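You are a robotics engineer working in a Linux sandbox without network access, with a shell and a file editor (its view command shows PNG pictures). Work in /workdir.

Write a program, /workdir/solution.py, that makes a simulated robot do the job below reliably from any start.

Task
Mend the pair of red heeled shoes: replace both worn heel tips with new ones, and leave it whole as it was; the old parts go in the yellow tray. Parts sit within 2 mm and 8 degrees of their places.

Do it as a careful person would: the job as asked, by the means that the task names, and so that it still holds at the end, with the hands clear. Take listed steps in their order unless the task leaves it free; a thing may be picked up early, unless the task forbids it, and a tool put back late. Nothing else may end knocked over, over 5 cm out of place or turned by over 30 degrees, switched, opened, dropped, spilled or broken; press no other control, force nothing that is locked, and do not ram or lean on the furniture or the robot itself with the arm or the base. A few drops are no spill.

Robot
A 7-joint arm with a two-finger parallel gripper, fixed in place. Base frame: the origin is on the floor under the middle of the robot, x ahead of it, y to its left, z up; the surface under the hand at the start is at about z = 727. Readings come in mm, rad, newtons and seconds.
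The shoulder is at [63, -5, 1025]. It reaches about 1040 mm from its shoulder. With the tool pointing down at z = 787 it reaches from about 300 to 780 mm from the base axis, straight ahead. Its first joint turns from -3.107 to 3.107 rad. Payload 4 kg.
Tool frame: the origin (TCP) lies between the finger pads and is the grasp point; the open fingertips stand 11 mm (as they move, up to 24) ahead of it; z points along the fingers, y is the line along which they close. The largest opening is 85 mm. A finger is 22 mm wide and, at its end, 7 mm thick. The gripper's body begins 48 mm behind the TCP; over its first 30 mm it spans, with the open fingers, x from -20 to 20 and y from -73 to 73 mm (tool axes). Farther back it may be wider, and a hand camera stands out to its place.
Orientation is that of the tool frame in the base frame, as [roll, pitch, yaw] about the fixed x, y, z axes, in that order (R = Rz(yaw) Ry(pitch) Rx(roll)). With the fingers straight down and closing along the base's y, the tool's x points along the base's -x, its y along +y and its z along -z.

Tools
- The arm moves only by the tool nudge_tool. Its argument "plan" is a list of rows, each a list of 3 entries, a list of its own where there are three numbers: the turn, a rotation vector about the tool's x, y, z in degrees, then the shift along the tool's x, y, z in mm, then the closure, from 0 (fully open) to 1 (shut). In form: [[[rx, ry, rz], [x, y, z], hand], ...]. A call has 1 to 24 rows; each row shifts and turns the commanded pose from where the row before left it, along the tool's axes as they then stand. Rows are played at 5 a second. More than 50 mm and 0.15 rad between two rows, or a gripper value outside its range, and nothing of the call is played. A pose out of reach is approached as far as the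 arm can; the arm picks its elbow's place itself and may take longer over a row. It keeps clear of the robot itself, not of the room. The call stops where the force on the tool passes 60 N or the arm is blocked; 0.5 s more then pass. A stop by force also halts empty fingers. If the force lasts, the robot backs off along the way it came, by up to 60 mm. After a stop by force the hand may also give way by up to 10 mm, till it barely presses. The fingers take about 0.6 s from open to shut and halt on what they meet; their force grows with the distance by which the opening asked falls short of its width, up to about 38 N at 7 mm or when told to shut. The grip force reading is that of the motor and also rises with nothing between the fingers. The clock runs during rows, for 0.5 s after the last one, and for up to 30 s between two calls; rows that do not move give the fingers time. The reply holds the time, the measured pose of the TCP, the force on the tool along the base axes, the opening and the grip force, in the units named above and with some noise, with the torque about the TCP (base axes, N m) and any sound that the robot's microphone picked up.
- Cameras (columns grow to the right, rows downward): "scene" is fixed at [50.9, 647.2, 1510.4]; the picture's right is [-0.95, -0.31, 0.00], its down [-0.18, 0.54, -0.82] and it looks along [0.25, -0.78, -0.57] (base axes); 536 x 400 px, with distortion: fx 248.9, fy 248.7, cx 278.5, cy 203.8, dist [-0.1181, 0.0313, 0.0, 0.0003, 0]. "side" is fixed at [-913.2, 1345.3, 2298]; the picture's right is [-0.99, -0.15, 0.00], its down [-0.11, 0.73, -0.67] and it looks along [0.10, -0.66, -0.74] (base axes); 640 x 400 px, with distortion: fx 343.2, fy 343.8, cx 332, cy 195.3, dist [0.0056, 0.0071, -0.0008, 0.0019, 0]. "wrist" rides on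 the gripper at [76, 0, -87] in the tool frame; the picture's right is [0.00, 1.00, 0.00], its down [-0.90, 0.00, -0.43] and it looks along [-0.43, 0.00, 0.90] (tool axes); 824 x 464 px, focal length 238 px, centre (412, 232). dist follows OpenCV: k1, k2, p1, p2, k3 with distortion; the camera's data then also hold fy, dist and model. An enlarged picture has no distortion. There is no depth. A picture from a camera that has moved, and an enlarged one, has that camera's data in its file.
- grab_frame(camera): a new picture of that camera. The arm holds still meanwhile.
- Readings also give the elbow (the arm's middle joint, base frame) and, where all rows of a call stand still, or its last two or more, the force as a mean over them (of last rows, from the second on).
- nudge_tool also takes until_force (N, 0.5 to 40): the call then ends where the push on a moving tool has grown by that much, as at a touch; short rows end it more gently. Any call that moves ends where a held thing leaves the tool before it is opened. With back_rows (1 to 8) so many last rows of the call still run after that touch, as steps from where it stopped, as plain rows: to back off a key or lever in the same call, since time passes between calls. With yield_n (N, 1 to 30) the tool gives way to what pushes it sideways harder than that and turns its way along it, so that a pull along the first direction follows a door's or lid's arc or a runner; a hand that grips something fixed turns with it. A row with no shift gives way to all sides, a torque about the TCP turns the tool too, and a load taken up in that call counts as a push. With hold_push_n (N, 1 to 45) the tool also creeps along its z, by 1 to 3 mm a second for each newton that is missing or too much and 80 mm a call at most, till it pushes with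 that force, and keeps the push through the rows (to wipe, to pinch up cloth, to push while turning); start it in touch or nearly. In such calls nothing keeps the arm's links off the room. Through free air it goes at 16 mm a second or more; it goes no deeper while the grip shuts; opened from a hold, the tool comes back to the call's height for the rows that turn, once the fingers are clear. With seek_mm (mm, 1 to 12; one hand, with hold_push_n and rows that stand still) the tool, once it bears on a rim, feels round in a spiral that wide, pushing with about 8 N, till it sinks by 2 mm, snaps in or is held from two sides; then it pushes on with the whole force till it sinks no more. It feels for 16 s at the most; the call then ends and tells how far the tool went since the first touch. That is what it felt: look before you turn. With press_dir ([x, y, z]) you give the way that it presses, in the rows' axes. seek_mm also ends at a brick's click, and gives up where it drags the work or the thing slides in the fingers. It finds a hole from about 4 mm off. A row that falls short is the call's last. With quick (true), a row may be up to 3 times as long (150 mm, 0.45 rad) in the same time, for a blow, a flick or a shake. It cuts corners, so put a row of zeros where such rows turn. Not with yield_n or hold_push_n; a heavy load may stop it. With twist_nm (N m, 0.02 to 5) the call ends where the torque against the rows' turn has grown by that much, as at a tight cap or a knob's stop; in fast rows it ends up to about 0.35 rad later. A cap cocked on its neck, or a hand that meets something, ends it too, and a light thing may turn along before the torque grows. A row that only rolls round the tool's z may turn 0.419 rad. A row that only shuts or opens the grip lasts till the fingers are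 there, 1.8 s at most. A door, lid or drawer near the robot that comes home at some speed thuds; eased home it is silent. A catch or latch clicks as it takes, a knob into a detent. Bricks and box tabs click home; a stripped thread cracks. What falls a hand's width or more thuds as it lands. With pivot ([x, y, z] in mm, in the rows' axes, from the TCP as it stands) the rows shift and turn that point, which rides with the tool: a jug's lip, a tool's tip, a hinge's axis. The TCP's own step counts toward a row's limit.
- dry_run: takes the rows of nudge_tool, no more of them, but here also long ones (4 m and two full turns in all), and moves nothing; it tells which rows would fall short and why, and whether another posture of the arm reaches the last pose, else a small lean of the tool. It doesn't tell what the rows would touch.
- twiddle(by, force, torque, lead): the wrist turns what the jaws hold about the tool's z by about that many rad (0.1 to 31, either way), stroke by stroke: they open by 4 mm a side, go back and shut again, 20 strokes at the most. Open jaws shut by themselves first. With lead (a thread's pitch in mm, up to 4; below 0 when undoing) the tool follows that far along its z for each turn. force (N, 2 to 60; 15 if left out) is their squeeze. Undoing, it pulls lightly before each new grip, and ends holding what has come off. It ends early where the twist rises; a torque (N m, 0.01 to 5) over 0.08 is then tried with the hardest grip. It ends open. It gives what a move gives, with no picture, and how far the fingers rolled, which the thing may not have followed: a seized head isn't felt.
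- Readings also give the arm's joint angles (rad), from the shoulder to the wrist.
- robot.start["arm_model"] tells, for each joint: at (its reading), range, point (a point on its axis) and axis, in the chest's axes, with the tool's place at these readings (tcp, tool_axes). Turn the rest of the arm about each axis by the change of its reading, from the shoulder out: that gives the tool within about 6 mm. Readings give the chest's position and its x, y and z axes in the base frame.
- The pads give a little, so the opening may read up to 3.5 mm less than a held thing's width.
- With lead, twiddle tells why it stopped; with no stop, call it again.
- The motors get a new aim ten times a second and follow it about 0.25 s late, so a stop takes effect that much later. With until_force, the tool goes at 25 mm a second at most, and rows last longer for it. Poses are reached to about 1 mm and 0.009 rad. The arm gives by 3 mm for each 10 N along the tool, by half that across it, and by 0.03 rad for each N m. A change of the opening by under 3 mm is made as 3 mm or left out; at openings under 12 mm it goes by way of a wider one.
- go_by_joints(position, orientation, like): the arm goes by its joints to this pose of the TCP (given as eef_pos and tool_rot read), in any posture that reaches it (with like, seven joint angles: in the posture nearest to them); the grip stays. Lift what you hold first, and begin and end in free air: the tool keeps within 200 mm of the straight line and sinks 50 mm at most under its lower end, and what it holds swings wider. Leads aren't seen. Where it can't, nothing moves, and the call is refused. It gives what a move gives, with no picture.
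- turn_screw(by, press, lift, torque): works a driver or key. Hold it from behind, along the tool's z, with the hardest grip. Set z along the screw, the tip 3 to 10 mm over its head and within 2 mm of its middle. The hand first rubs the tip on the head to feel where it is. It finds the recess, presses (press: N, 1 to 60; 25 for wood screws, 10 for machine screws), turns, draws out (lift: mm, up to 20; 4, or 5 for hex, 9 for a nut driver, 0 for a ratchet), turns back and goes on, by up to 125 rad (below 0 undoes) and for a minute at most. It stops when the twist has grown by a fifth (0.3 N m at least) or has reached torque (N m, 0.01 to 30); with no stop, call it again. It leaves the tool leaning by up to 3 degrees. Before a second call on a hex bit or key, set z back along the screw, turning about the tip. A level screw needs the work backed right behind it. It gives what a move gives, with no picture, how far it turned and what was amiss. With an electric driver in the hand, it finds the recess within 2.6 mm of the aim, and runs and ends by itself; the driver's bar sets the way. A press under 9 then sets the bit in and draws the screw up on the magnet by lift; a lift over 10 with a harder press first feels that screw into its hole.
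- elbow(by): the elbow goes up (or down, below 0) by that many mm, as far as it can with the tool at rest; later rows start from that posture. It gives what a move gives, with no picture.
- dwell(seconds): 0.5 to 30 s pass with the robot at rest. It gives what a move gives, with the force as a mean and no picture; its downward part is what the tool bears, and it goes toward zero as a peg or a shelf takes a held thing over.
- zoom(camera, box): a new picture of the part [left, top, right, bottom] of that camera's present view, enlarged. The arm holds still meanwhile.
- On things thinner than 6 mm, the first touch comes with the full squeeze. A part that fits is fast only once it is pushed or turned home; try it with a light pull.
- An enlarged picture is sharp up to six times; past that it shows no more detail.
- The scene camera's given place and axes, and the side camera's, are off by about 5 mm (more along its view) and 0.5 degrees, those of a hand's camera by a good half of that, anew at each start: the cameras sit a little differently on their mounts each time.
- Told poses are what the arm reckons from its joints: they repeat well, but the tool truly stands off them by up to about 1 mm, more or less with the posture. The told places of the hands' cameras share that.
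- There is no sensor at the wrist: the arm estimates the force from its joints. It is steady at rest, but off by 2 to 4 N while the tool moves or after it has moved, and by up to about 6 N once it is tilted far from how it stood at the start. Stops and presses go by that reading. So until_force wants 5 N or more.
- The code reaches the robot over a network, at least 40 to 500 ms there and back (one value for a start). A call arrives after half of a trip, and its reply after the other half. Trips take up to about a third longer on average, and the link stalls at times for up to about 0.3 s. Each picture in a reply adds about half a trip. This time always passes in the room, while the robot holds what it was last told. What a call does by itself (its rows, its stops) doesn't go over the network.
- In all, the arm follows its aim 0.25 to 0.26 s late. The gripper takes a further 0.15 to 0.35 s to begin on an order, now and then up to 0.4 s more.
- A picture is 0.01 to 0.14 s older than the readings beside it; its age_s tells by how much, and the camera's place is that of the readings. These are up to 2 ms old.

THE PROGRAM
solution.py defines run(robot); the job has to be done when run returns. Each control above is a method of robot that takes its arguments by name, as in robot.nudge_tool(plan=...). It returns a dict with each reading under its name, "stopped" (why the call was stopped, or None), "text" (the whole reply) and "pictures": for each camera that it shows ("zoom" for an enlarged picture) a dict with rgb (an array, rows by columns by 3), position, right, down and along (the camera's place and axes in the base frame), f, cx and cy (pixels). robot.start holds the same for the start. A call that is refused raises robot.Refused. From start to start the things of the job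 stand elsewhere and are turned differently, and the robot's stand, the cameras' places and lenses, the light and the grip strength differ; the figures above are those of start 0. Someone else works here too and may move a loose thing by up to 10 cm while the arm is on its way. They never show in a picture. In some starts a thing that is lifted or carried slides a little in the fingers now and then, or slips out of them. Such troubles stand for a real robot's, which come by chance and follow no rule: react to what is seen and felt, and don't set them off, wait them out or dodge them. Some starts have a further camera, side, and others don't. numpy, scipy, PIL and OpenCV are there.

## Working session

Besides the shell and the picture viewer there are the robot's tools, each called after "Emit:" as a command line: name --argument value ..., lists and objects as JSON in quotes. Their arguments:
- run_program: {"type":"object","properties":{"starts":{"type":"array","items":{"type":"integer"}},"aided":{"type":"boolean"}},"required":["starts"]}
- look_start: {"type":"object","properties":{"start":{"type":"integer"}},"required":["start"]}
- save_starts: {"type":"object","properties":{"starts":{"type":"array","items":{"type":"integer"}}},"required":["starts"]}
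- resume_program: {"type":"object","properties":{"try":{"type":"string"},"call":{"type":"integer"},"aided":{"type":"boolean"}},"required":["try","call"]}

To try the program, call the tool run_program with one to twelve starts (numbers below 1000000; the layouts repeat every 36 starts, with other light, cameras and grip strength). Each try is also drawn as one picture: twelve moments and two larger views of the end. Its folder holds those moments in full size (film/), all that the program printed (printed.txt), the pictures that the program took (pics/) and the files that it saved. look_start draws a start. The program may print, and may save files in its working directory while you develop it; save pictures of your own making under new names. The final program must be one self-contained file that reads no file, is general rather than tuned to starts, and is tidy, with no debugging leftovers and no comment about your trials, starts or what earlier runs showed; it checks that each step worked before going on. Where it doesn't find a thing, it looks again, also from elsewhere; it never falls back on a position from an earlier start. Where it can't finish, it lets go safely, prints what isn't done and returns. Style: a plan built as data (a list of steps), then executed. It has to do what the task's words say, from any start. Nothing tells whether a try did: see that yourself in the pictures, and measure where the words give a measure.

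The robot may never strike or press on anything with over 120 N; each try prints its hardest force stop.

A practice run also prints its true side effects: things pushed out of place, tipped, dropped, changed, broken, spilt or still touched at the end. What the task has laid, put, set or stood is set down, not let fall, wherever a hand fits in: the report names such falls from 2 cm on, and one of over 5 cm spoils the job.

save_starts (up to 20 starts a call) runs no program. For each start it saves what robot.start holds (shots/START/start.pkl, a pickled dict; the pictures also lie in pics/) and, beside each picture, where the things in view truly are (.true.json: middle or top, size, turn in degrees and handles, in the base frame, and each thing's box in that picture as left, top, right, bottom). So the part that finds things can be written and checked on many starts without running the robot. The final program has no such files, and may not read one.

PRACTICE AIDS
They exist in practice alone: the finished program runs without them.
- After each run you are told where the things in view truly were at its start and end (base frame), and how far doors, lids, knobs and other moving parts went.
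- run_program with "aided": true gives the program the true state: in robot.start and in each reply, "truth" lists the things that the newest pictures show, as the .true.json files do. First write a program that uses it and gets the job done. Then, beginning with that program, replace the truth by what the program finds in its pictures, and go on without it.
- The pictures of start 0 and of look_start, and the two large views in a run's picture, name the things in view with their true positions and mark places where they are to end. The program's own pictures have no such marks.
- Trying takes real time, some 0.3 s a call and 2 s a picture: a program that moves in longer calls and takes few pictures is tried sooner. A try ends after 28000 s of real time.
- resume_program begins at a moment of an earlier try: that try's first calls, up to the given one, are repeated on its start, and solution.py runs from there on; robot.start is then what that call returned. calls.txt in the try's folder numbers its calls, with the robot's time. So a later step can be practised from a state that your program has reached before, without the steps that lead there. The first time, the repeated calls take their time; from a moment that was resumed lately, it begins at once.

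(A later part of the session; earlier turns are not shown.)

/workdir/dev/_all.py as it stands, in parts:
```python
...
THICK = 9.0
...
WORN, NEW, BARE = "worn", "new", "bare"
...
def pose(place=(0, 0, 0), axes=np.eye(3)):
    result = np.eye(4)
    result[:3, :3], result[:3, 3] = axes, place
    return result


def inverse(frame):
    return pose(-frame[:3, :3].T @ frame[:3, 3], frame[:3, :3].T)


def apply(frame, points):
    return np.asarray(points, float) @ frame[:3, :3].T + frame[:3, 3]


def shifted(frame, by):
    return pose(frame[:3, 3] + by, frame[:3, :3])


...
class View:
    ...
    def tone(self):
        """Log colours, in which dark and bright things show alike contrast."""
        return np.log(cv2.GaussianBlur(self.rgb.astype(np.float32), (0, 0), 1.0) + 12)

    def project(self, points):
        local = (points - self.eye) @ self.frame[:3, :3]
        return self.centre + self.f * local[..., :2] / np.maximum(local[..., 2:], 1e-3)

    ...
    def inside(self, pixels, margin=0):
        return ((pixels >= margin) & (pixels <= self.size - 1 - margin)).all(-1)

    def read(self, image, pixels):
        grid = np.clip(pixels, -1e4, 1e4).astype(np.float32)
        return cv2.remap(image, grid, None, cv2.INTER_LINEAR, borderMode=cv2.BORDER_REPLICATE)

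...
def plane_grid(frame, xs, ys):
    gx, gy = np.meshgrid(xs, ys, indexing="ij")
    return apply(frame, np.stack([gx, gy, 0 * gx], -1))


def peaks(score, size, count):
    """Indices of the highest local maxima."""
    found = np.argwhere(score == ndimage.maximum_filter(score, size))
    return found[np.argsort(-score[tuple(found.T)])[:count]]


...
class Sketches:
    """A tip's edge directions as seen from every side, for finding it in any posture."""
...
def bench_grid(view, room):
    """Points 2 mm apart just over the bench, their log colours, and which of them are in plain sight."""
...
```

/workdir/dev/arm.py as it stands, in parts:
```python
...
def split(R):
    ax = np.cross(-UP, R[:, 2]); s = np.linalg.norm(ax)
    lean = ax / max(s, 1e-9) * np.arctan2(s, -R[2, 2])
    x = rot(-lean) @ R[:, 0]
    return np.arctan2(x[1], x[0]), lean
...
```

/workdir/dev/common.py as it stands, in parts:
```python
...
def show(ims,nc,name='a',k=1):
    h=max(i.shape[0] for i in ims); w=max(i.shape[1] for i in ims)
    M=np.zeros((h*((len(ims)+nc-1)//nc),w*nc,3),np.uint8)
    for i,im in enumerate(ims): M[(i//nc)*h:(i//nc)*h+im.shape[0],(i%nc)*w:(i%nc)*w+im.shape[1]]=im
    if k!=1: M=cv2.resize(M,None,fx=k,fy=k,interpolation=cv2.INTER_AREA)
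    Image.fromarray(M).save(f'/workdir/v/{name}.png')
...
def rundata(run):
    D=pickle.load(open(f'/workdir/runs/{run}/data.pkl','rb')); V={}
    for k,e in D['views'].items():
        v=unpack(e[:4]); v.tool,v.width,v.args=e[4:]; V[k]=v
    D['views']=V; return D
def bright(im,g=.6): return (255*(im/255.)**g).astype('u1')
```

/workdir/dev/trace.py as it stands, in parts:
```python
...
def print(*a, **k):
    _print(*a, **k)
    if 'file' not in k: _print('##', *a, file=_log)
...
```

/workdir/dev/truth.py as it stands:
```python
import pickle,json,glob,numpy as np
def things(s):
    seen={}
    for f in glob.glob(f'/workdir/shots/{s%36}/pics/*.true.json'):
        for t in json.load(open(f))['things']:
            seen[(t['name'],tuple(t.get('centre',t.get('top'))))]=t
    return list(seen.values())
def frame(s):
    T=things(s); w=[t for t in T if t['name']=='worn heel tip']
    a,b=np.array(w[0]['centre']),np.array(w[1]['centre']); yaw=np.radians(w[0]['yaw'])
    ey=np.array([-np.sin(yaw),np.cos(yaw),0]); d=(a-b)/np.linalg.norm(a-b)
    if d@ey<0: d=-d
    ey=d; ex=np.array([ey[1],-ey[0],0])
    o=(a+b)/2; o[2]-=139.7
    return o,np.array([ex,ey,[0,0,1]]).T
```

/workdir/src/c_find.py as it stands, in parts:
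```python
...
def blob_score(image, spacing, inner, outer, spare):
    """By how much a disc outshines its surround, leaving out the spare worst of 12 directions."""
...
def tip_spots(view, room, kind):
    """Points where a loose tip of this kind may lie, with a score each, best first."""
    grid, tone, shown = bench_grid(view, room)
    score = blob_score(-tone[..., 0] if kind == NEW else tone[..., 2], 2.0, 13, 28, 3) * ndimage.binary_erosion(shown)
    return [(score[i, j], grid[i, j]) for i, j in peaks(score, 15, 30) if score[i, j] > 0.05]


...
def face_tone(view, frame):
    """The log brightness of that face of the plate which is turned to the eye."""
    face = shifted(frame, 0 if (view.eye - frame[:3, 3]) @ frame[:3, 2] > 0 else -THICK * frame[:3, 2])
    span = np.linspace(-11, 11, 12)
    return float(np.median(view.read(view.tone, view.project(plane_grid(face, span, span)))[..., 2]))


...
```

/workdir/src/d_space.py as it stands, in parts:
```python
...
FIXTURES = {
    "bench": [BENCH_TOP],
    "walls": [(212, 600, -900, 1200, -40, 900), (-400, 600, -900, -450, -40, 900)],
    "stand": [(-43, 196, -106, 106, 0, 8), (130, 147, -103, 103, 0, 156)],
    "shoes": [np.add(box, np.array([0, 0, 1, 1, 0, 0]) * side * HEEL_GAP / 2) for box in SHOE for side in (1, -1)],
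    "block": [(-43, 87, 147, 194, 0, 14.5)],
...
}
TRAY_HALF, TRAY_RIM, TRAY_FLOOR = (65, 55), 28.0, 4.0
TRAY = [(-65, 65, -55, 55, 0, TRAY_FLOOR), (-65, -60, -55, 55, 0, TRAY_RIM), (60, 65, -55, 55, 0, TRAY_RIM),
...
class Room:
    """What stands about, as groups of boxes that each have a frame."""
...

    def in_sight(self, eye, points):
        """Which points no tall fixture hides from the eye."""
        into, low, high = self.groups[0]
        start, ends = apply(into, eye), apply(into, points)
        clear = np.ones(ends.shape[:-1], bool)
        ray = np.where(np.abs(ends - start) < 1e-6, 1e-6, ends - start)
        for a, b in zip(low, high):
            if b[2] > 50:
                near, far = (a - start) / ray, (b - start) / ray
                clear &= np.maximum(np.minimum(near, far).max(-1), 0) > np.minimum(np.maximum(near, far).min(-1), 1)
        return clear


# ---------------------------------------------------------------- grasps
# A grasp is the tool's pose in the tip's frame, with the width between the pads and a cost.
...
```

```bash
cd /workdir && sed -n '/ 52   73.3/,/ 81  106.5/p' runs/017_start24/log.txt | cut -c1-150; sed -n '/ 20 /,/TUG/p' runs/017_start25/log.txt | head -20| cut -c1-150; cd dev; python - <<'E'
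from common import *
D=rundata('017_start23'); V=D['views']; print(list(V))
ks=[k for k in V if k>=94][:9]
show([bright(V[k].rgb) for k in ks],3,k=.66); print(ks)
E
```

```text
 52   73.3       held [-3.4  1.1 16.1] [-0.1  0.1  0. ] w 33.9
 56   77.1       ! None [] F [ 3.1  3.6 -9.2] w 33.9 <[  3.4 -51.  165.9] [-180.    0.   -0.]> aim z 5.72 
 57   78.1       ! None [] F [  3.6   3.8 -10.9] w 33.9 <[  3.4 -51.  165.9] [-180.    0.   -0.]> aim z 7.22 
 58   79.1       ! None [] F [  4.5   4.2 -14.3] w 33.9 <[  3.4 -51.  165.9] [-180.    0.   -0.]> aim z 8.72 
 59   80.0       ! None [] F [  4.9   4.6 -16.1] w 33.9 <[  3.4 -51.  165.9] [-180.    0.   -0.]> aim z 10.22 
 60   81.0       ! None [] F [  5.1   4.6 -17.3] w 33.9 <[  3.3 -51.1 166.7] [-180.    0.    0.]> aim z 10.92 
 61   82.0       ! None [] F [  5.8   4.9 -19.6] w 33.9 <[  3.  -51.2 167.5] [-180.    0.   -0.]> aim z 11.62 
 62   83.0       ! None [] F [  6.3   5.1 -21. ] w 33.9 <[  3.1 -51.2 167.6] [-180.    0.   -0.]> aim z 13.02 
 63   83.9       ! None [] F [  6.9   5.3 -23.4] w 33.9 <[  2.9 -51.  167.9] [-180.    0.   -0.]> aim z 14.22 
 64   84.9       ! None [] F [  4.9   5.1 -22.8] w 33.9 <[  2.8 -51.2 169.5] [-180.    0.   -0.]> aim z 14.12 
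 65   86.4     TUG False peak 23.4 dist 519 [-0.04, 0.72, -0.64, 1.45, 0.45, 1.12, -0.56]
 69   91.5     read_heel -1 -> (worn, <[ -0.  -52.  149.8] [0. 0. 0.]>)
## Trying again: the worn tip did not come off in the fingers.
 69   91.5 remove_worn_tip -1
 69   91.5   pull_off -1
 69   91.5     grasp_to_seat 0.00 46.00 [ 3.   0.  15.9] lean 0 yaw 0 w 34 0.1s
 71   94.8     close_on worn <[ -0.  -52.  149.8] [0. 0. 0.]> <[-560.5 -151.9 -719.4] [180.   0.  -7.]> 34.00
 74   99.7       held [-3.3  0.9 16.3] [-0.3 -0.  -0.1] w 33.9
 78  103.6       ! None [] F [  2.2   3.4 -10.1] w 33.9 <[  3.3 -51.2 166.1] [-180.    0.    0.]> aim z 5.36 
 79  104.5       ! None [] F [  2.4   3.5 -11.7] w 33.9 <[  3.3 -51.2 166.1] [-180.    0.    0.]> aim z 6.86 
 80  105.5       ! None [] F [  3.5   4.  -15.2] w 33.9 <[  3.3 -51.2 166.1] [-180.    0.    0.]> aim z 8.36 
 81  106.5       ! None ['heard: pop'] F [-1.4  1.8 -0.2] w 33.9 <[  2.8 -51.2 173.7] [-180.   -0.    0.]> aim z 2.26 
 20   24.7       held [-3.1  0.3 16.1] [0.1 0.2 0.1] w 34.0
 23   27.0       ! None [] F [ 2.1  2.8 -8.2] w 34.0 <[  3.1  52.3 166. ] [-180.   -0.   -0.]> aim z 4.13 
 24   27.8       ! None [] F [  3.3   2.7 -11.5] w 34.0 <[  3.1  52.3 166. ] [-180.   -0.   -0.]> aim z 5.63 
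 25   28.5       ! None [] F [  3.7   2.7 -12.9] w 34.0 <[  3.1  52.3 166. ] [-180.   -0.   -0.]> aim z 7.13 
 26   29.3       ! None [] F [  4.5   2.7 -16.3] w 34.0 <[  3.1  52.3 166. ] [180.   0.  -0.]> aim z 8.63 
 27   30.0       ! None [] F [  5.    2.8 -17.9] w 34.0 <[  3.2  52.4 166. ] [180.   0.  -0.]> aim z 10.13 
 28   30.8       ! None [] F [  4.8   2.3 -19.6] w 34.0 <[  2.7  52.3 166.6] [180.   0.  -0.]> aim z 11.03 
 29   31.5       ! None [] F [  5.5   2.4 -20.9] w 34.0 <[  2.6  52.1 167.4] [180.   0.  -0.]> aim z 11.73 
 30   32.3       ! None [] F [  6.    2.3 -22.4] w 34.0 <[  2.6  52.1 167.5] [180.   0.  -0.]> aim z 13.13 
 31   33.0       ! None [] F [  6.6   2.5 -23.8] w 34.0 <[  2.6  52.1 167.8] [180.   0.  -0.]> aim z 14.33 
 32   33.8       ! None [] F [  7.2   2.3 -25.9] w 34.0 <[  2.4  52.3 168.5] [180.   0.  -0.]> aim z 15.13 
 33   35.3       ! None ['heard: pop'] F [-0.6 -1.  -0.5] w 34.0 <[  3.2  52.4 186.1] [180.  -0.  -0.]> aim z -0.97 
 33   35.3     TUG True peak 25.9 dist 530 [0.09, 0.64, 0.17, 1.42, -0.11, 1.08, 0.01]
[4, 5, 6, 8, 9, 11, 12, 14, 15, 31, 32, 35, 41, 42, 58, 59, 62, 68, 69, 70, 72, 73, 75, 76, 79, 84, 87, 88, 94, 96, 98, 99, 101, 103, 105, 106, 108, 110, 112, 113, 114, 116, 117, 118, 119, 121, 122, 124, 126, 127, 128, 129, 130, 132, 133, 134, 135, 136, 137, 139, 141, 142, 144, 145, 146, 147, 149, 150, 151, 152, 153, 155, 156, 158, 159, 160, 162, 163, 164, 165, 166, 168, 169, 170, 171, 172, 173, 174, 175, 176, 177, 178, 179, 180, 181, 182, 183, 185, 186, 187, 188, 190, 191, 192, 193, 194, 195]
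[94, 96, 98, 99, 101, 103, 105, 106, 108]
```

View /workdir/v/a.png

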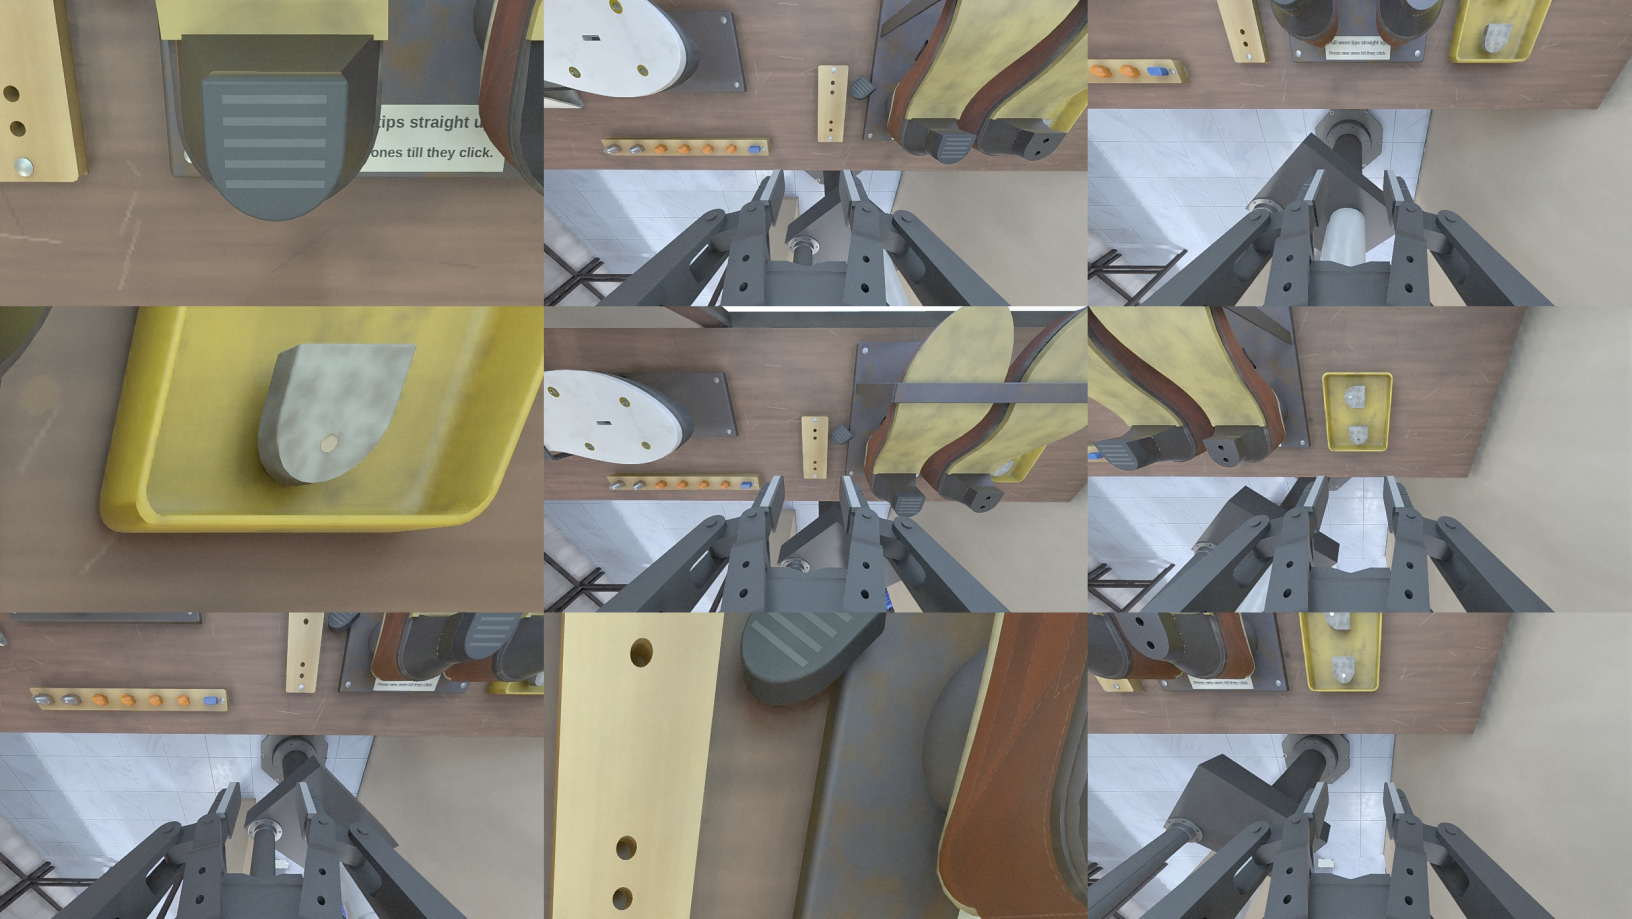

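```bash
cd /workdir && grep -B8 -A10 "no longer" runs/017_start24/log.txt | cut -c1-150; cd dev; python - <<'E'
from common import *
D=rundata('017_start14'); V=D['views']
ks=[101,102,105,108,109,112,116,121,124]
show([bright(V[k].rgb) for k in ks],3,k=.6); print(ks)
E
```

```text
129  180.1           find_tip <[ 31.  297.6  20.6] [ 3.  4. 90.]> agree 0.96 tone 4.25
129  180.1       examine new [ 31.  297.3  19.8] -> Tip(new,<[ 31.  297.6  20.6] [ 3.  4. 90.]>)
129  180.1     look_closely -> Tip(new,<[ 31.  297.6  20.6] [ 3.  4. 90.]>)
129  180.1   search -> Tip(new,<[ 31.  297.6  20.6] [ 3.  4. 90.]>)
129  180.1   pick_up Tip(new,<[ 31.  297.6  20.6] [ 3.  4. 90.]>) fn
129  180.1     grasp_to_seat 2.88 46.00 [ 0.   9.9 15.3] lean 25 yaw 90 w 34 0.1s
133  191.0         find_tip <[ 24.8 310.8   9.5] [-137.  -13.   98.]> agree 0.36 tone 4.47
133  191.0     examine new [ 30.7 297.2  16.1] -> None
## Trying again: the tip is no longer where it lay.
133  191.0 fit_new_tip -1
133  191.0   search new
138  202.1         find_tip <[ -9.1 239.6  16.2] [35.  1. 54.]> agree 0.94 tone 4.24
138  202.1     examine new [-18. 246.  14.] -> Tip(new,<[ -9.1 239.6  16.2] [35.  1. 54.]>)
138  202.1     look_closely Tip(new,<[ -9.1 239.6  16.2] [35.  1. 54.]>)
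141  204.6           find_tip <[ -8.8 240.   17.4] [35.  1. 53.]> agree 0.94 tone 4.26
141  204.6       examine new [ -9.1 239.6  16.2] -> Tip(new,<[ -8.8 240.   17.4] [35.  1. 53.]>)
141  204.6     look_closely -> Tip(new,<[ -8.8 240.   17.4] [35.  1. 53.]>)
141  204.6   search -> Tip(new,<[ -8.8 240.   17.4] [35.  1. 53.]>)
141  204.6   pick_up Tip(new,<[ -8.8 240.   17.4] [35.  1. 53.]>) fn
[101, 102, 105, 108, 109, 112, 116, 121, 124]
```

View /workdir/v/a.png

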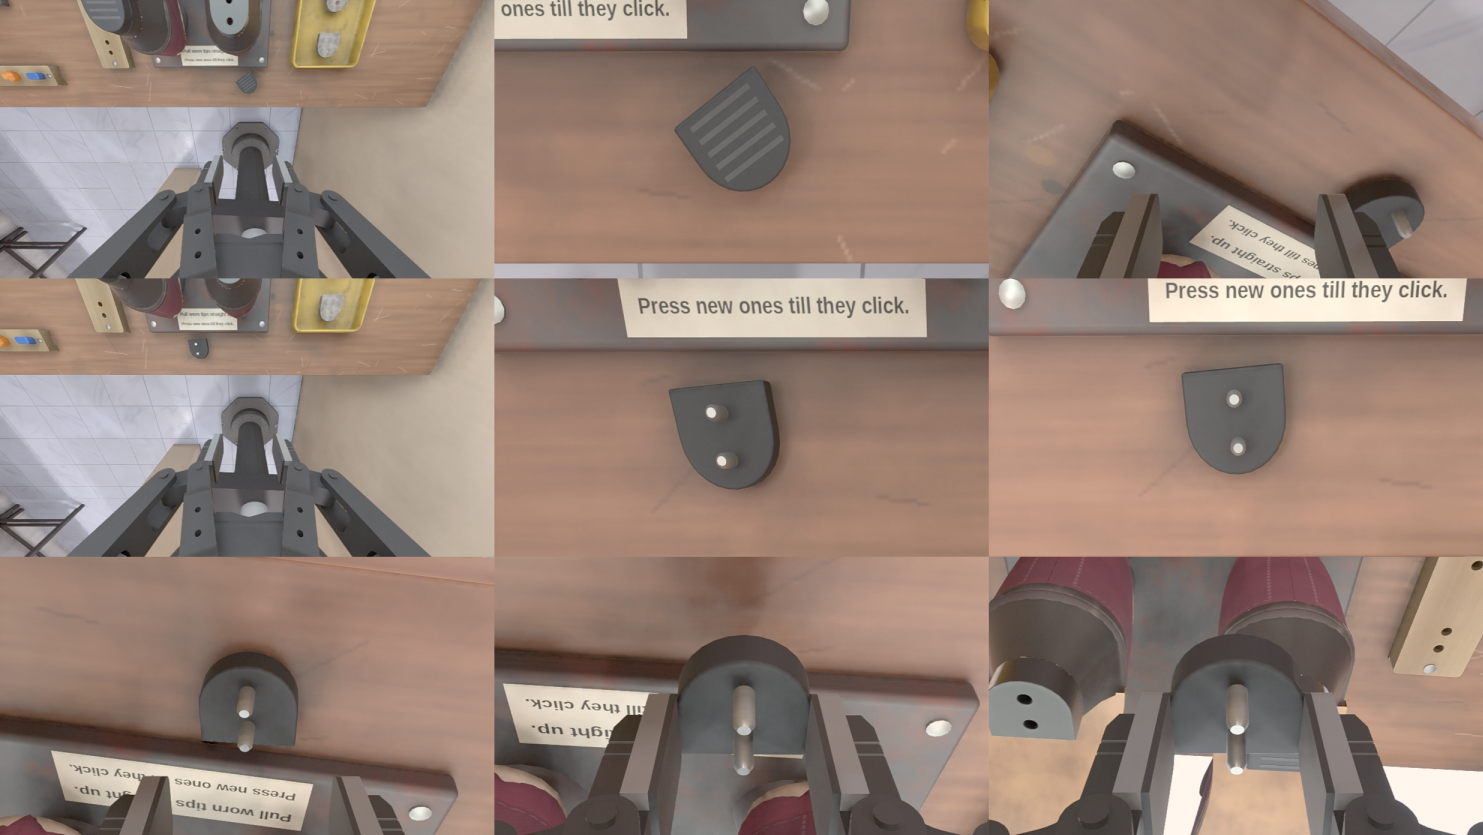

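```bash
cd /workdir && python - <<'E'
p='src/d_space.py'; s=open(p).read()
a=s.index('    def in_sight('); b=s.index('# ---------------------------------------------------------------- grasps')
s=s[:a]+'''    def in_sight(self, eye, points, boxes=TALL):
        """Which points none of these fixtures hides from the eye."""
        start, ends = apply(inverse(self.bench), eye), apply(inverse(self.bench), points)
        clear = np.ones(ends.shape[:-1], bool)
        ray = np.where(np.abs(ends - start) < 1e-6, 1e-6, ends - start)
        for box in boxes:
            near, far = (box[0::2] - start) / ray, (box[1::2] - start) / ray
            clear &= np.maximum(np.minimum(near, far).max(-1), 0) > np.minimum(np.maximum(near, far).min(-1), 1)
        return clear


'''+s[b:]
s=s.replace('''TRAY_HALF, TRAY_RIM''','''TALL = [box for boxes in FIXTURES.values() for box in boxes if box[5] > 50]
DARK = FIXTURES["stand"] + FIXTURES["boot"]
TRAY_HALF, TRAY_RIM''',1)
open(p,'w').write(s)
p='src/c_find.py'; s=open(p).read()
s=s.replace('''    score = blob_score(-tone[..., 0] if kind == NEW else tone[..., 2], 2.0, 13, 28, 3) * ndimage.binary_erosion(shown)
''','''    image = -tone[..., 0] if kind == NEW else tone[..., 2]
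    if kind == NEW and shown.any():
        below = view.eye + (grid - view.eye) * (view.eye[2] - room.bench[2, 3]) / (view.eye[2] - grid[0, 0, 2])
        plain = ndimage.binary_erosion(shown & room.in_sight(view.eye, below, DARK))
        image = np.where(plain, image, np.median(image[shown]))
    score = blob_score(image, 2.0, 13, 28, 3) * ndimage.binary_erosion(shown)
''')
s=s.replace('''    """The log brightness of that face of the plate which is turned to the eye."""
    face = shifted(frame, 0 if (view.eye - frame[:3, 3]) @ frame[:3, 2] > 0 else -THICK * frame[:3, 2])
    span = np.linspace(-11, 11, 12)
    return float(np.median(view.read(view.tone, view.project(plane_grid(face, span, span)))[..., 2]))''','''    """The log brightness of the plate."""
    span = np.linspace(-11, 11, 12)
    pixels = view.project(plane_grid(frame @ pose(Sketches.MIDDLE), span, span))
    return float(np.median(view.read(view.tone, pixels)[..., 2]))''')
open(p,'w').write(s)
E
cat > dev/t10.py <<'E'
# tip_spots evaluation on stored wide views taken before any new tip was touched
from common import *
from truth import things, frame
import re
true=[];false=[]
for run in sorted(glob.glob('../runs/01[17]_*')):
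    name=os.path.basename(run); s=int(name.split('start')[1]); D=rundata(name); B=D['bench']
    log=open(run+'/log.txt').read()
    picks=[(int(m[1]),np.array(m[2].split(),float)) for m in re.finditer(r'(\d+) +[\d.]+ +pick_up Tip\(new,<\[([^\]]*)\]',log)]
    tips=[np.array(t['centre']) for t in things(s) if t['name']=='black heel tip']
    room=Room(B)
    for k,v in D['views'].items():
        if v.args or (len(picks)>1 and k>picks[1][0]): continue
        T=[t for t in tips if not(picks and k>picks[0][0] and np.linalg.norm((apply(B,picks[0][1])-t)[:2])<20)]
        sp=tip_spots(v,room,NEW); under=v.eye*(1,1,0)+B[2,3]*Z
        for t in T:
            px=v.project(t)
            if v.inside(px,12) and px[1]<v.centre[1] and room.in_sight(v.eye,t[None])[0] and np.linalg.norm(t-under)<260:
                sc=max([a for a,p in sp if np.linalg.norm((p-t)[:2])<16],default=0); true.append(sc)
                if sc<.3: print('weak',name,k,apply(inverse(B),t).round(),apply(inverse(B),v.eye).round(),round(sc,2))
        for a,p in sp:
            if all(np.linalg.norm((p-t)[:2])>25 for t in T) and np.linalg.norm(p-under)<260:
                false.append(a)
                if a>.3: print('  false',name,k,apply(inverse(B),p).round(),round(a,2))
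print(np.percentile(true,[0,5,25,50]),len(true)); print([(t,sum(np.array(false)>t)) for t in (.1,.17,.25,.3)])
E
cd dev; python t10.py
```

```text
  false 011_start10 82 [  14. -136.   14.] 0.37
  false 011_start10 82 [ -16. -188.   14.] 0.34
  false 011_start10 85 [ -12. -186.   14.] 0.36
  false 011_start10 85 [  30. -134.   14.] 0.32
  false 011_start11 43 [ -14. -436.   14.] 0.34
  false 011_start11 43 [ 100. -438.   14.] 0.33
  false 011_start11 43 [  30. -436.   14.] 0.32
  false 011_start11 43 [ -58. -436.   14.] 0.3
  false 011_start11 47 [   6. -428.   14.] 0.31
  false 011_start11 53 [ -14. -436.   14.] 0.34
  false 011_start11 53 [ -72. -436.   14.] 0.32
  false 011_start11 53 [  30. -436.   14.] 0.32
  false 011_start11 53 [ 102. -438.   14.] 0.31
  false 011_start11 62 [ -14. -436.   14.] 0.34
  false 011_start11 62 [  30. -436.   14.] 0.33
  false 011_start11 62 [ 102. -438.   14.] 0.31
  false 011_start11 62 [ -70. -436.   14.] 0.3
  false 011_start11 72 [  30. -436.   14.] 0.32
  false 011_start11 72 [ -14. -436.   14.] 0.32
  false 011_start11 72 [  46. -436.   14.] 0.32
  false 011_start11 72 [ -70. -436.   14.] 0.31
  false 011_start11 72 [ 108. -438.   14.] 0.31
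  false 011_start11 76 [  50. -188.   14.] 0.42
  false 011_start11 76 [ -10. -188.   14.] 0.4
  false 011_start11 76 [-54. 284.  14.] 0.32
  false 011_start11 100 [-58. 324.  14.] 0.34
  false 011_start11 103 [  16. -138.   14.] 0.33
  false 011_start11 103 [ -16. -188.   14.] 0.33
  false 011_start12 59 [-58. 324.  14.] 0.32
  false 011_start12 86 [ -16. -188.   14.] 0.36
  false 011_start12 86 [  10. -136.   14.] 0.32
  false 011_start12 89 [ -14. -184.   14.] 0.4
  false 011_start12 89 [  28. -136.   14.] 0.31
  false 011_start13 56 [-60. 322.  14.] 0.37
  false 011_start13 59 [-58. 318.  14.] 0.34
  false 011_start13 80 [-60. 322.  14.] 0.38
  false 011_start13 83 [166. 368.  14.] 0.31
weak 011_start3 23 [-73.  33.  10.] [  19. -200.  307.] 0
  false 011_start3 23 [-114. -126.   14.] 0.38
  false 011_start3 33 [-114. -134.   14.] 0.36
  false 011_start3 42 [-114. -130.   14.] 0.32
  false 011_start3 52 [-114. -128.   14.] 0.37
weak 011_start3 59 [-73.  33.  10.] [  0. 262. 308.] 0
  false 011_start3 82 [ -16. -186.   14.] 0.33
  false 011_start3 85 [ -10. -184.   14.] 0.37
  false 011_start5 5 [-52. 324.  14.] 0.35
  false 011_start5 56 [-58. 324.  14.] 0.42
  false 011_start5 59 [-56. 320.  14.] 0.43
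  false 011_start5 81 [ -12. -182.   14.] 0.52
  false 011_start5 81 [-56. 324.  14.] 0.49
  false 011_start5 81 [-54. 284.  14.] 0.32
  false 011_start5 85 [-58. 322.  14.] 0.5
  false 011_start5 85 [ -14. -182.   14.] 0.48
  false 011_start6 72 [  48. -208.   14.] 0.31
  false 011_start6 85 [  10. -136.   14.] 0.32
  false 011_start6 106 [-60. 320.  14.] 0.32
  false 011_start8 78 [-44. 240.  14.] 0.58
  false 011_start8 81 [-38. 244.  14.] 0.58
  false 011_start9 5 [ -94. -442.   14.] 0.3
  false 011_start9 52 [ -14. -436.   14.] 0.3
  false 011_start9 56 [-58. 326.  14.] 0.31
  false 011_start9 59 [-60. 320.  14.] 0.35
  false 011_start9 93 [-60. 326.  14.] 0.32
  false 011_start9 96 [-56. 320.  14.] 0.36
  false 011_start9 96 [-54. 284.  14.] 0.3
weak 017_start14 40 [-71. -69.  11.] [  24. -199.  303.] 0
weak 017_start14 57 [-71. -69.  11.] [  24. -199.  304.] 0
  false 017_start14 71 [-58. 326.  14.] 0.34
  false 017_start14 95 [-58. 326.  14.] 0.36
  false 017_start14 98 [  10. -138.   14.] 0.34
  false 017_start14 98 [ -22. -192.   14.] 0.33
  false 017_start14 98 [ 18. 140.  14.] 0.33
  false 017_start14 98 [ -8. 140.  14.] 0.31
  false 017_start14 101 [-36. 138.  14.] 0.31
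  false 017_start15 37 [-114. -176.   14.] 0.45
  false 017_start15 47 [-114. -178.   14.] 0.43
  false 017_start15 67 [-114. -178.   14.] 0.45
  false 017_start15 77 [-114. -180.   14.] 0.47
  false 017_start15 81 [-62. 320.  14.] 0.39
  false 017_start15 84 [-60. 320.  14.] 0.33
  false 017_start15 105 [-60. 322.  14.] 0.39
  false 017_start15 108 [ -10. -188.   14.] 0.45
  false 017_start16 69 [-60. 322.  14.] 0.36
  false 017_start16 72 [-58. 320.  14.] 0.34
  false 017_start16 94 [-60. 322.  14.] 0.37
  false 017_start17 41 [ -26. -208.   14.] 0.31
  false 017_start17 210 [-58. 322.  14.] 0.3
weak 017_start18 32 [-74. -40.  10.] [  18. -199.  302.] 0
weak 017_start18 42 [-74. -40.  10.] [  21. -200.  303.] 0
weak 017_start18 59 [-74. -40.  10.] [  19. -199.  303.] 0
weak 017_start18 69 [-74. -40.  10.] [  19. -200.  301.] 0
  false 017_start18 109 [ -12. -190.   14.] 0.36
  false 017_start18 109 [   8. -136.   14.] 0.33
  false 017_start19 35 [-114. -142.   14.] 0.43
  false 017_start19 35 [-114. -174.   14.] 0.41
  false 017_start19 45 [-114. -176.   14.] 0.4
  false 017_start19 45 [-114. -140.   14.] 0.39
  false 017_start19 61 [-114. -176.   14.] 0.44
  false 017_start19 61 [-114. -140.   14.] 0.43
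  false 017_start19 71 [-114. -176.   14.] 0.42
  false 017_start19 71 [-114. -140.   14.] 0.41
  false 017_start20 101 [ -22. -194.   14.] 0.37
  false 017_start20 101 [  10. -136.   14.] 0.31
  false 017_start21 98 [-60. 324.  14.] 0.33
  false 017_start22 30 [ -16. -440.   14.] 0.31
  false 017_start22 30 [ -72. -440.   14.] 0.31
  false 017_start22 30 [  96. -440.   14.] 0.3
  false 017_start22 30 [  46. -438.   14.] 0.3
  false 017_start22 40 [  38. -438.   14.] 0.32
  false 017_start22 40 [ -14. -438.   14.] 0.32
  false 017_start22 40 [  98. -438.   14.] 0.31
  false 017_start22 57 [  40. -438.   14.] 0.32
  false 017_start22 57 [ -72. -440.   14.] 0.31
  false 017_start22 57 [ -14. -438.   14.] 0.3
  false 017_start22 67 [  38. -438.   14.] 0.32
  false 017_start22 67 [ -16. -438.   14.] 0.31
  false 017_start22 67 [ -72. -438.   14.] 0.31
  false 017_start22 67 [  98. -440.   14.] 0.3
  false 017_start22 71 [-60. 320.  14.] 0.39
  false 017_start22 76 [ -16. -190.   14.] 0.45
  false 017_start22 99 [-60. 320.  14.] 0.37
  false 017_start22 102 [ -24. -194.   14.] 0.35
  false 017_start22 102 [  10. -140.   14.] 0.33
  false 017_start23 31 [-114. -130.   14.] 0.41
  false 017_start23 41 [-114. -130.   14.] 0.41
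  false 017_start23 58 [-114. -130.   14.] 0.41
  false 017_start23 68 [-114. -130.   14.] 0.38
  false 017_start23 75 [-114.  160.   14.] 0.31
  false 017_start23 98 [ -24. -194.   14.] 0.33
  false 017_start23 112 [  14. -138.   14.] 0.33
  false 017_start23 116 [  46. -212.   14.] 0.37
  false 017_start23 116 [ -14. -218.   14.] 0.35
  false 017_start23 116 [  48. -266.   14.] 0.34
  false 017_start23 121 [ 10. 204.  14.] 0.3
  false 017_start23 132 [ -26. -194.   14.] 0.33
  false 017_start23 132 [  10. -136.   14.] 0.3
  false 017_start23 158 [  10. -136.   14.] 0.33
  false 017_start23 168 [ -14. -220.   14.] 0.36
  false 017_start23 168 [  46. -212.   14.] 0.36
  false 017_start23 168 [  46. -266.   14.] 0.31
  false 017_start23 185 [ 10. 204.  14.] 0.3
  false 017_start25 36 [ -14. -436.   14.] 0.32
  false 017_start25 46 [ -14. -436.   14.] 0.31
  false 017_start25 46 [ -70. -436.   14.] 0.3
  false 017_start25 63 [ -14. -436.   14.] 0.31
  false 017_start25 63 [ -70. -436.   14.] 0.3
  false 017_start25 73 [ -14. -436.   14.] 0.32
  false 017_start25 73 [ -70. -436.   14.] 0.3
  false 017_start25 77 [-64. 320.  14.] 0.35
  false 017_start25 80 [-56. 324.  14.] 0.42
  false 017_start25 99 [-66. 246.  14.] 0.78
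  false 017_start25 102 [-66. 246.  14.] 0.78
[0.   0.32 0.42 0.55] 184
[(0.1, np.int64(2915)), (0.17, np.int64(1069)), (0.25, np.int64(297)), (0.3, np.int64(144))]
```

```bash
cd /workdir/dev && cat > t11.py <<'E'
from common import *
from truth import things, frame
import re
items=[]
for run in sorted(glob.glob('../runs/01[17]_*')):
    name=os.path.basename(run); s=int(name.split('start')[1]); D=rundata(name); B=D['bench']
    if name in('011_start8','017_start25'): continue
    log=open(run+'/log.txt').read()
    picks=[(int(m[1]),np.array(m[2].split(),float)) for m in re.finditer(r'(\d+) +[\d.]+ +pick_up Tip\(new,<\[([^\]]*)\]',log)]
    tips=[np.array(t['centre']) for t in things(s) if t['name']=='black heel tip']
    room=Room(B)
    for k,v in D['views'].items():
        if v.args or (len(picks)>1 and k>picks[1][0]): continue
        T=[t for t in tips if not(picks and k>picks[0][0] and np.linalg.norm((apply(B,picks[0][1])-t)[:2])<20)]
        under=v.eye*(1,1,0)+B[2,3]*Z
        grid,tone,shown=bench_grid(v,room)
        below = v.eye + (grid - v.eye) * (v.eye[2] - B[2, 3]) / (v.eye[2] - grid[0, 0, 2])
        plain = ndimage.binary_erosion(shown & room.in_sight(v.eye, below, DARK))
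        vis=[t for t in T if np.linalg.norm(t-under)<260 and shown[np.linalg.norm((grid-t)[...,:2],axis=-1)<15].all()]
        items.append((name,k,grid.astype('f4'),tone,shown,plain,T,vis,under))
for nm,f in dict(R=lambda t:-t[...,0], a=lambda t:-t[...,0]-.5*abs(t[...,0]-t[...,2]), b=lambda t:-.5*t[...,0]-.5*abs(t[...,0]-t[...,2]), c=lambda t:-.5*t[...,0]-.5*(t[...,0]-t[...,2]),d=lambda t:-.3*t[...,0]-.7*(t[...,0]-t[...,2])).items():
    true=[];false=[]
    for name,k,grid,tone,shown,plain,T,vis,under in items:
        im=f(tone); m=np.median(im[plain]); im=np.where(plain,np.maximum(im,m),m)
        sc=blob_score(im,2.,13,28,3)*ndimage.binary_erosion(shown)
        sp=[(sc[i,j],grid[i,j]) for i,j in peaks(sc,15,30) if sc[i,j]>.05]
        for t in vis: true.append(max([a for a,p in sp if np.linalg.norm((p-t)[:2])<16],default=0))
        false+=[a for a,p in sp if all(np.linalg.norm((p-t)[:2])>25 for t in T) and np.linalg.norm(p-under)<260]
    lo=min(true); print(nm,np.percentile(true,[0,5,25,50]),len(true),len(items),[(round(t*lo,2),int(sum(np.array(false)>t*lo))) for t in (.3,.5,.75,1)])
E
python t11.py
```

```text
R [0.  0.  0.4 0.5] 152 267 [(0.0, 3799), (0.0, 3799), (0.0, 3799), (0, 3799)]
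a [0.   0.35 0.46 0.56] 152 267 [(0.0, 4152), (0.0, 4152), (0.0, 4152), (0, 4152)]
b [0.   0.16 0.24 0.3 ] 152 267 [(0.0, 3322), (0.0, 3322), (0.0, 3322), (0, 3322)]
c [0.34 0.38 0.44 0.5 ] 152 267 [(np.float32(0.1), 1458), (np.float32(0.17), 575), (np.float32(0.25), 192), (np.float32(0.34), 72)]
d [0.36 0.39 0.43 0.49] 152 267 [(np.float32(0.11), 1301), (np.float32(0.18), 650), (np.float32(0.27), 236), (np.float32(0.36), 100)]
```

```bash
cd /workdir && python - <<'E'
p='src/d_space.py'; s=open(p).read()
s=s.replace('DARK = FIXTURES["stand"] + FIXTURES["boot"]','DARK = FIXTURES["stand"] + FIXTURES["boot"] + FIXTURES["stud rack"]')
open(p,'w').write(s)
p='src/c_find.py'; s=open(p).read()
s=s.replace('''    image = -tone[..., 0] if kind == NEW else tone[..., 2]
''','''    image = 0.5 * tone[..., 2] - tone[..., 0] if kind == NEW else tone[..., 2]
''')
s=s.replace('''        image = np.where(plain, image, np.median(image[shown]))
''','''        image = np.maximum(image - np.median(image[shown]), 0) * plain
''')
open(p,'w').write(s)
E
cd dev; sed -i "s/if v.inside(px,12).*<260:/if v.inside(px,12) and px[1]<v.centre[1]-25 and room.in_sight(v.eye,t[None])[0] and np.linalg.norm(t-under)<260:/" t10.py; python t10.py | awk '{k=$1 $2; if(c[k]++<3) print}'
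```

```text
  false 011_start5 23 [ -70. -438.   14.] 0.31
  false 011_start5 23 [  44. -438.   14.] 0.31
  false 011_start5 23 [ -12. -438.   14.] 0.3
  false 011_start6 72 [  48. -206.   14.] 0.31
  false 011_start8 78 [-42. 240.  14.] 0.49
  false 011_start8 81 [-40. 240.  14.] 0.49
  false 017_start17 41 [ -18. -204.   14.] 0.32
  false 017_start17 207 [ -18. -202.   14.] 0.36
  false 017_start19 61 [-114. -138.   14.] 0.3
  false 017_start20 32 [ -60. -438.   14.] 0.3
  false 017_start20 36 [   4. -430.   14.] 0.31
  false 017_start25 99 [-66. 246.  14.] 0.59
  false 017_start25 102 [-68. 246.  14.] 0.59
[0.34 0.38 0.45 0.51] 171
[(0.1, np.int64(1481)), (0.17, np.int64(523)), (0.25, np.int64(130)), (0.3, np.int64(25))]
```

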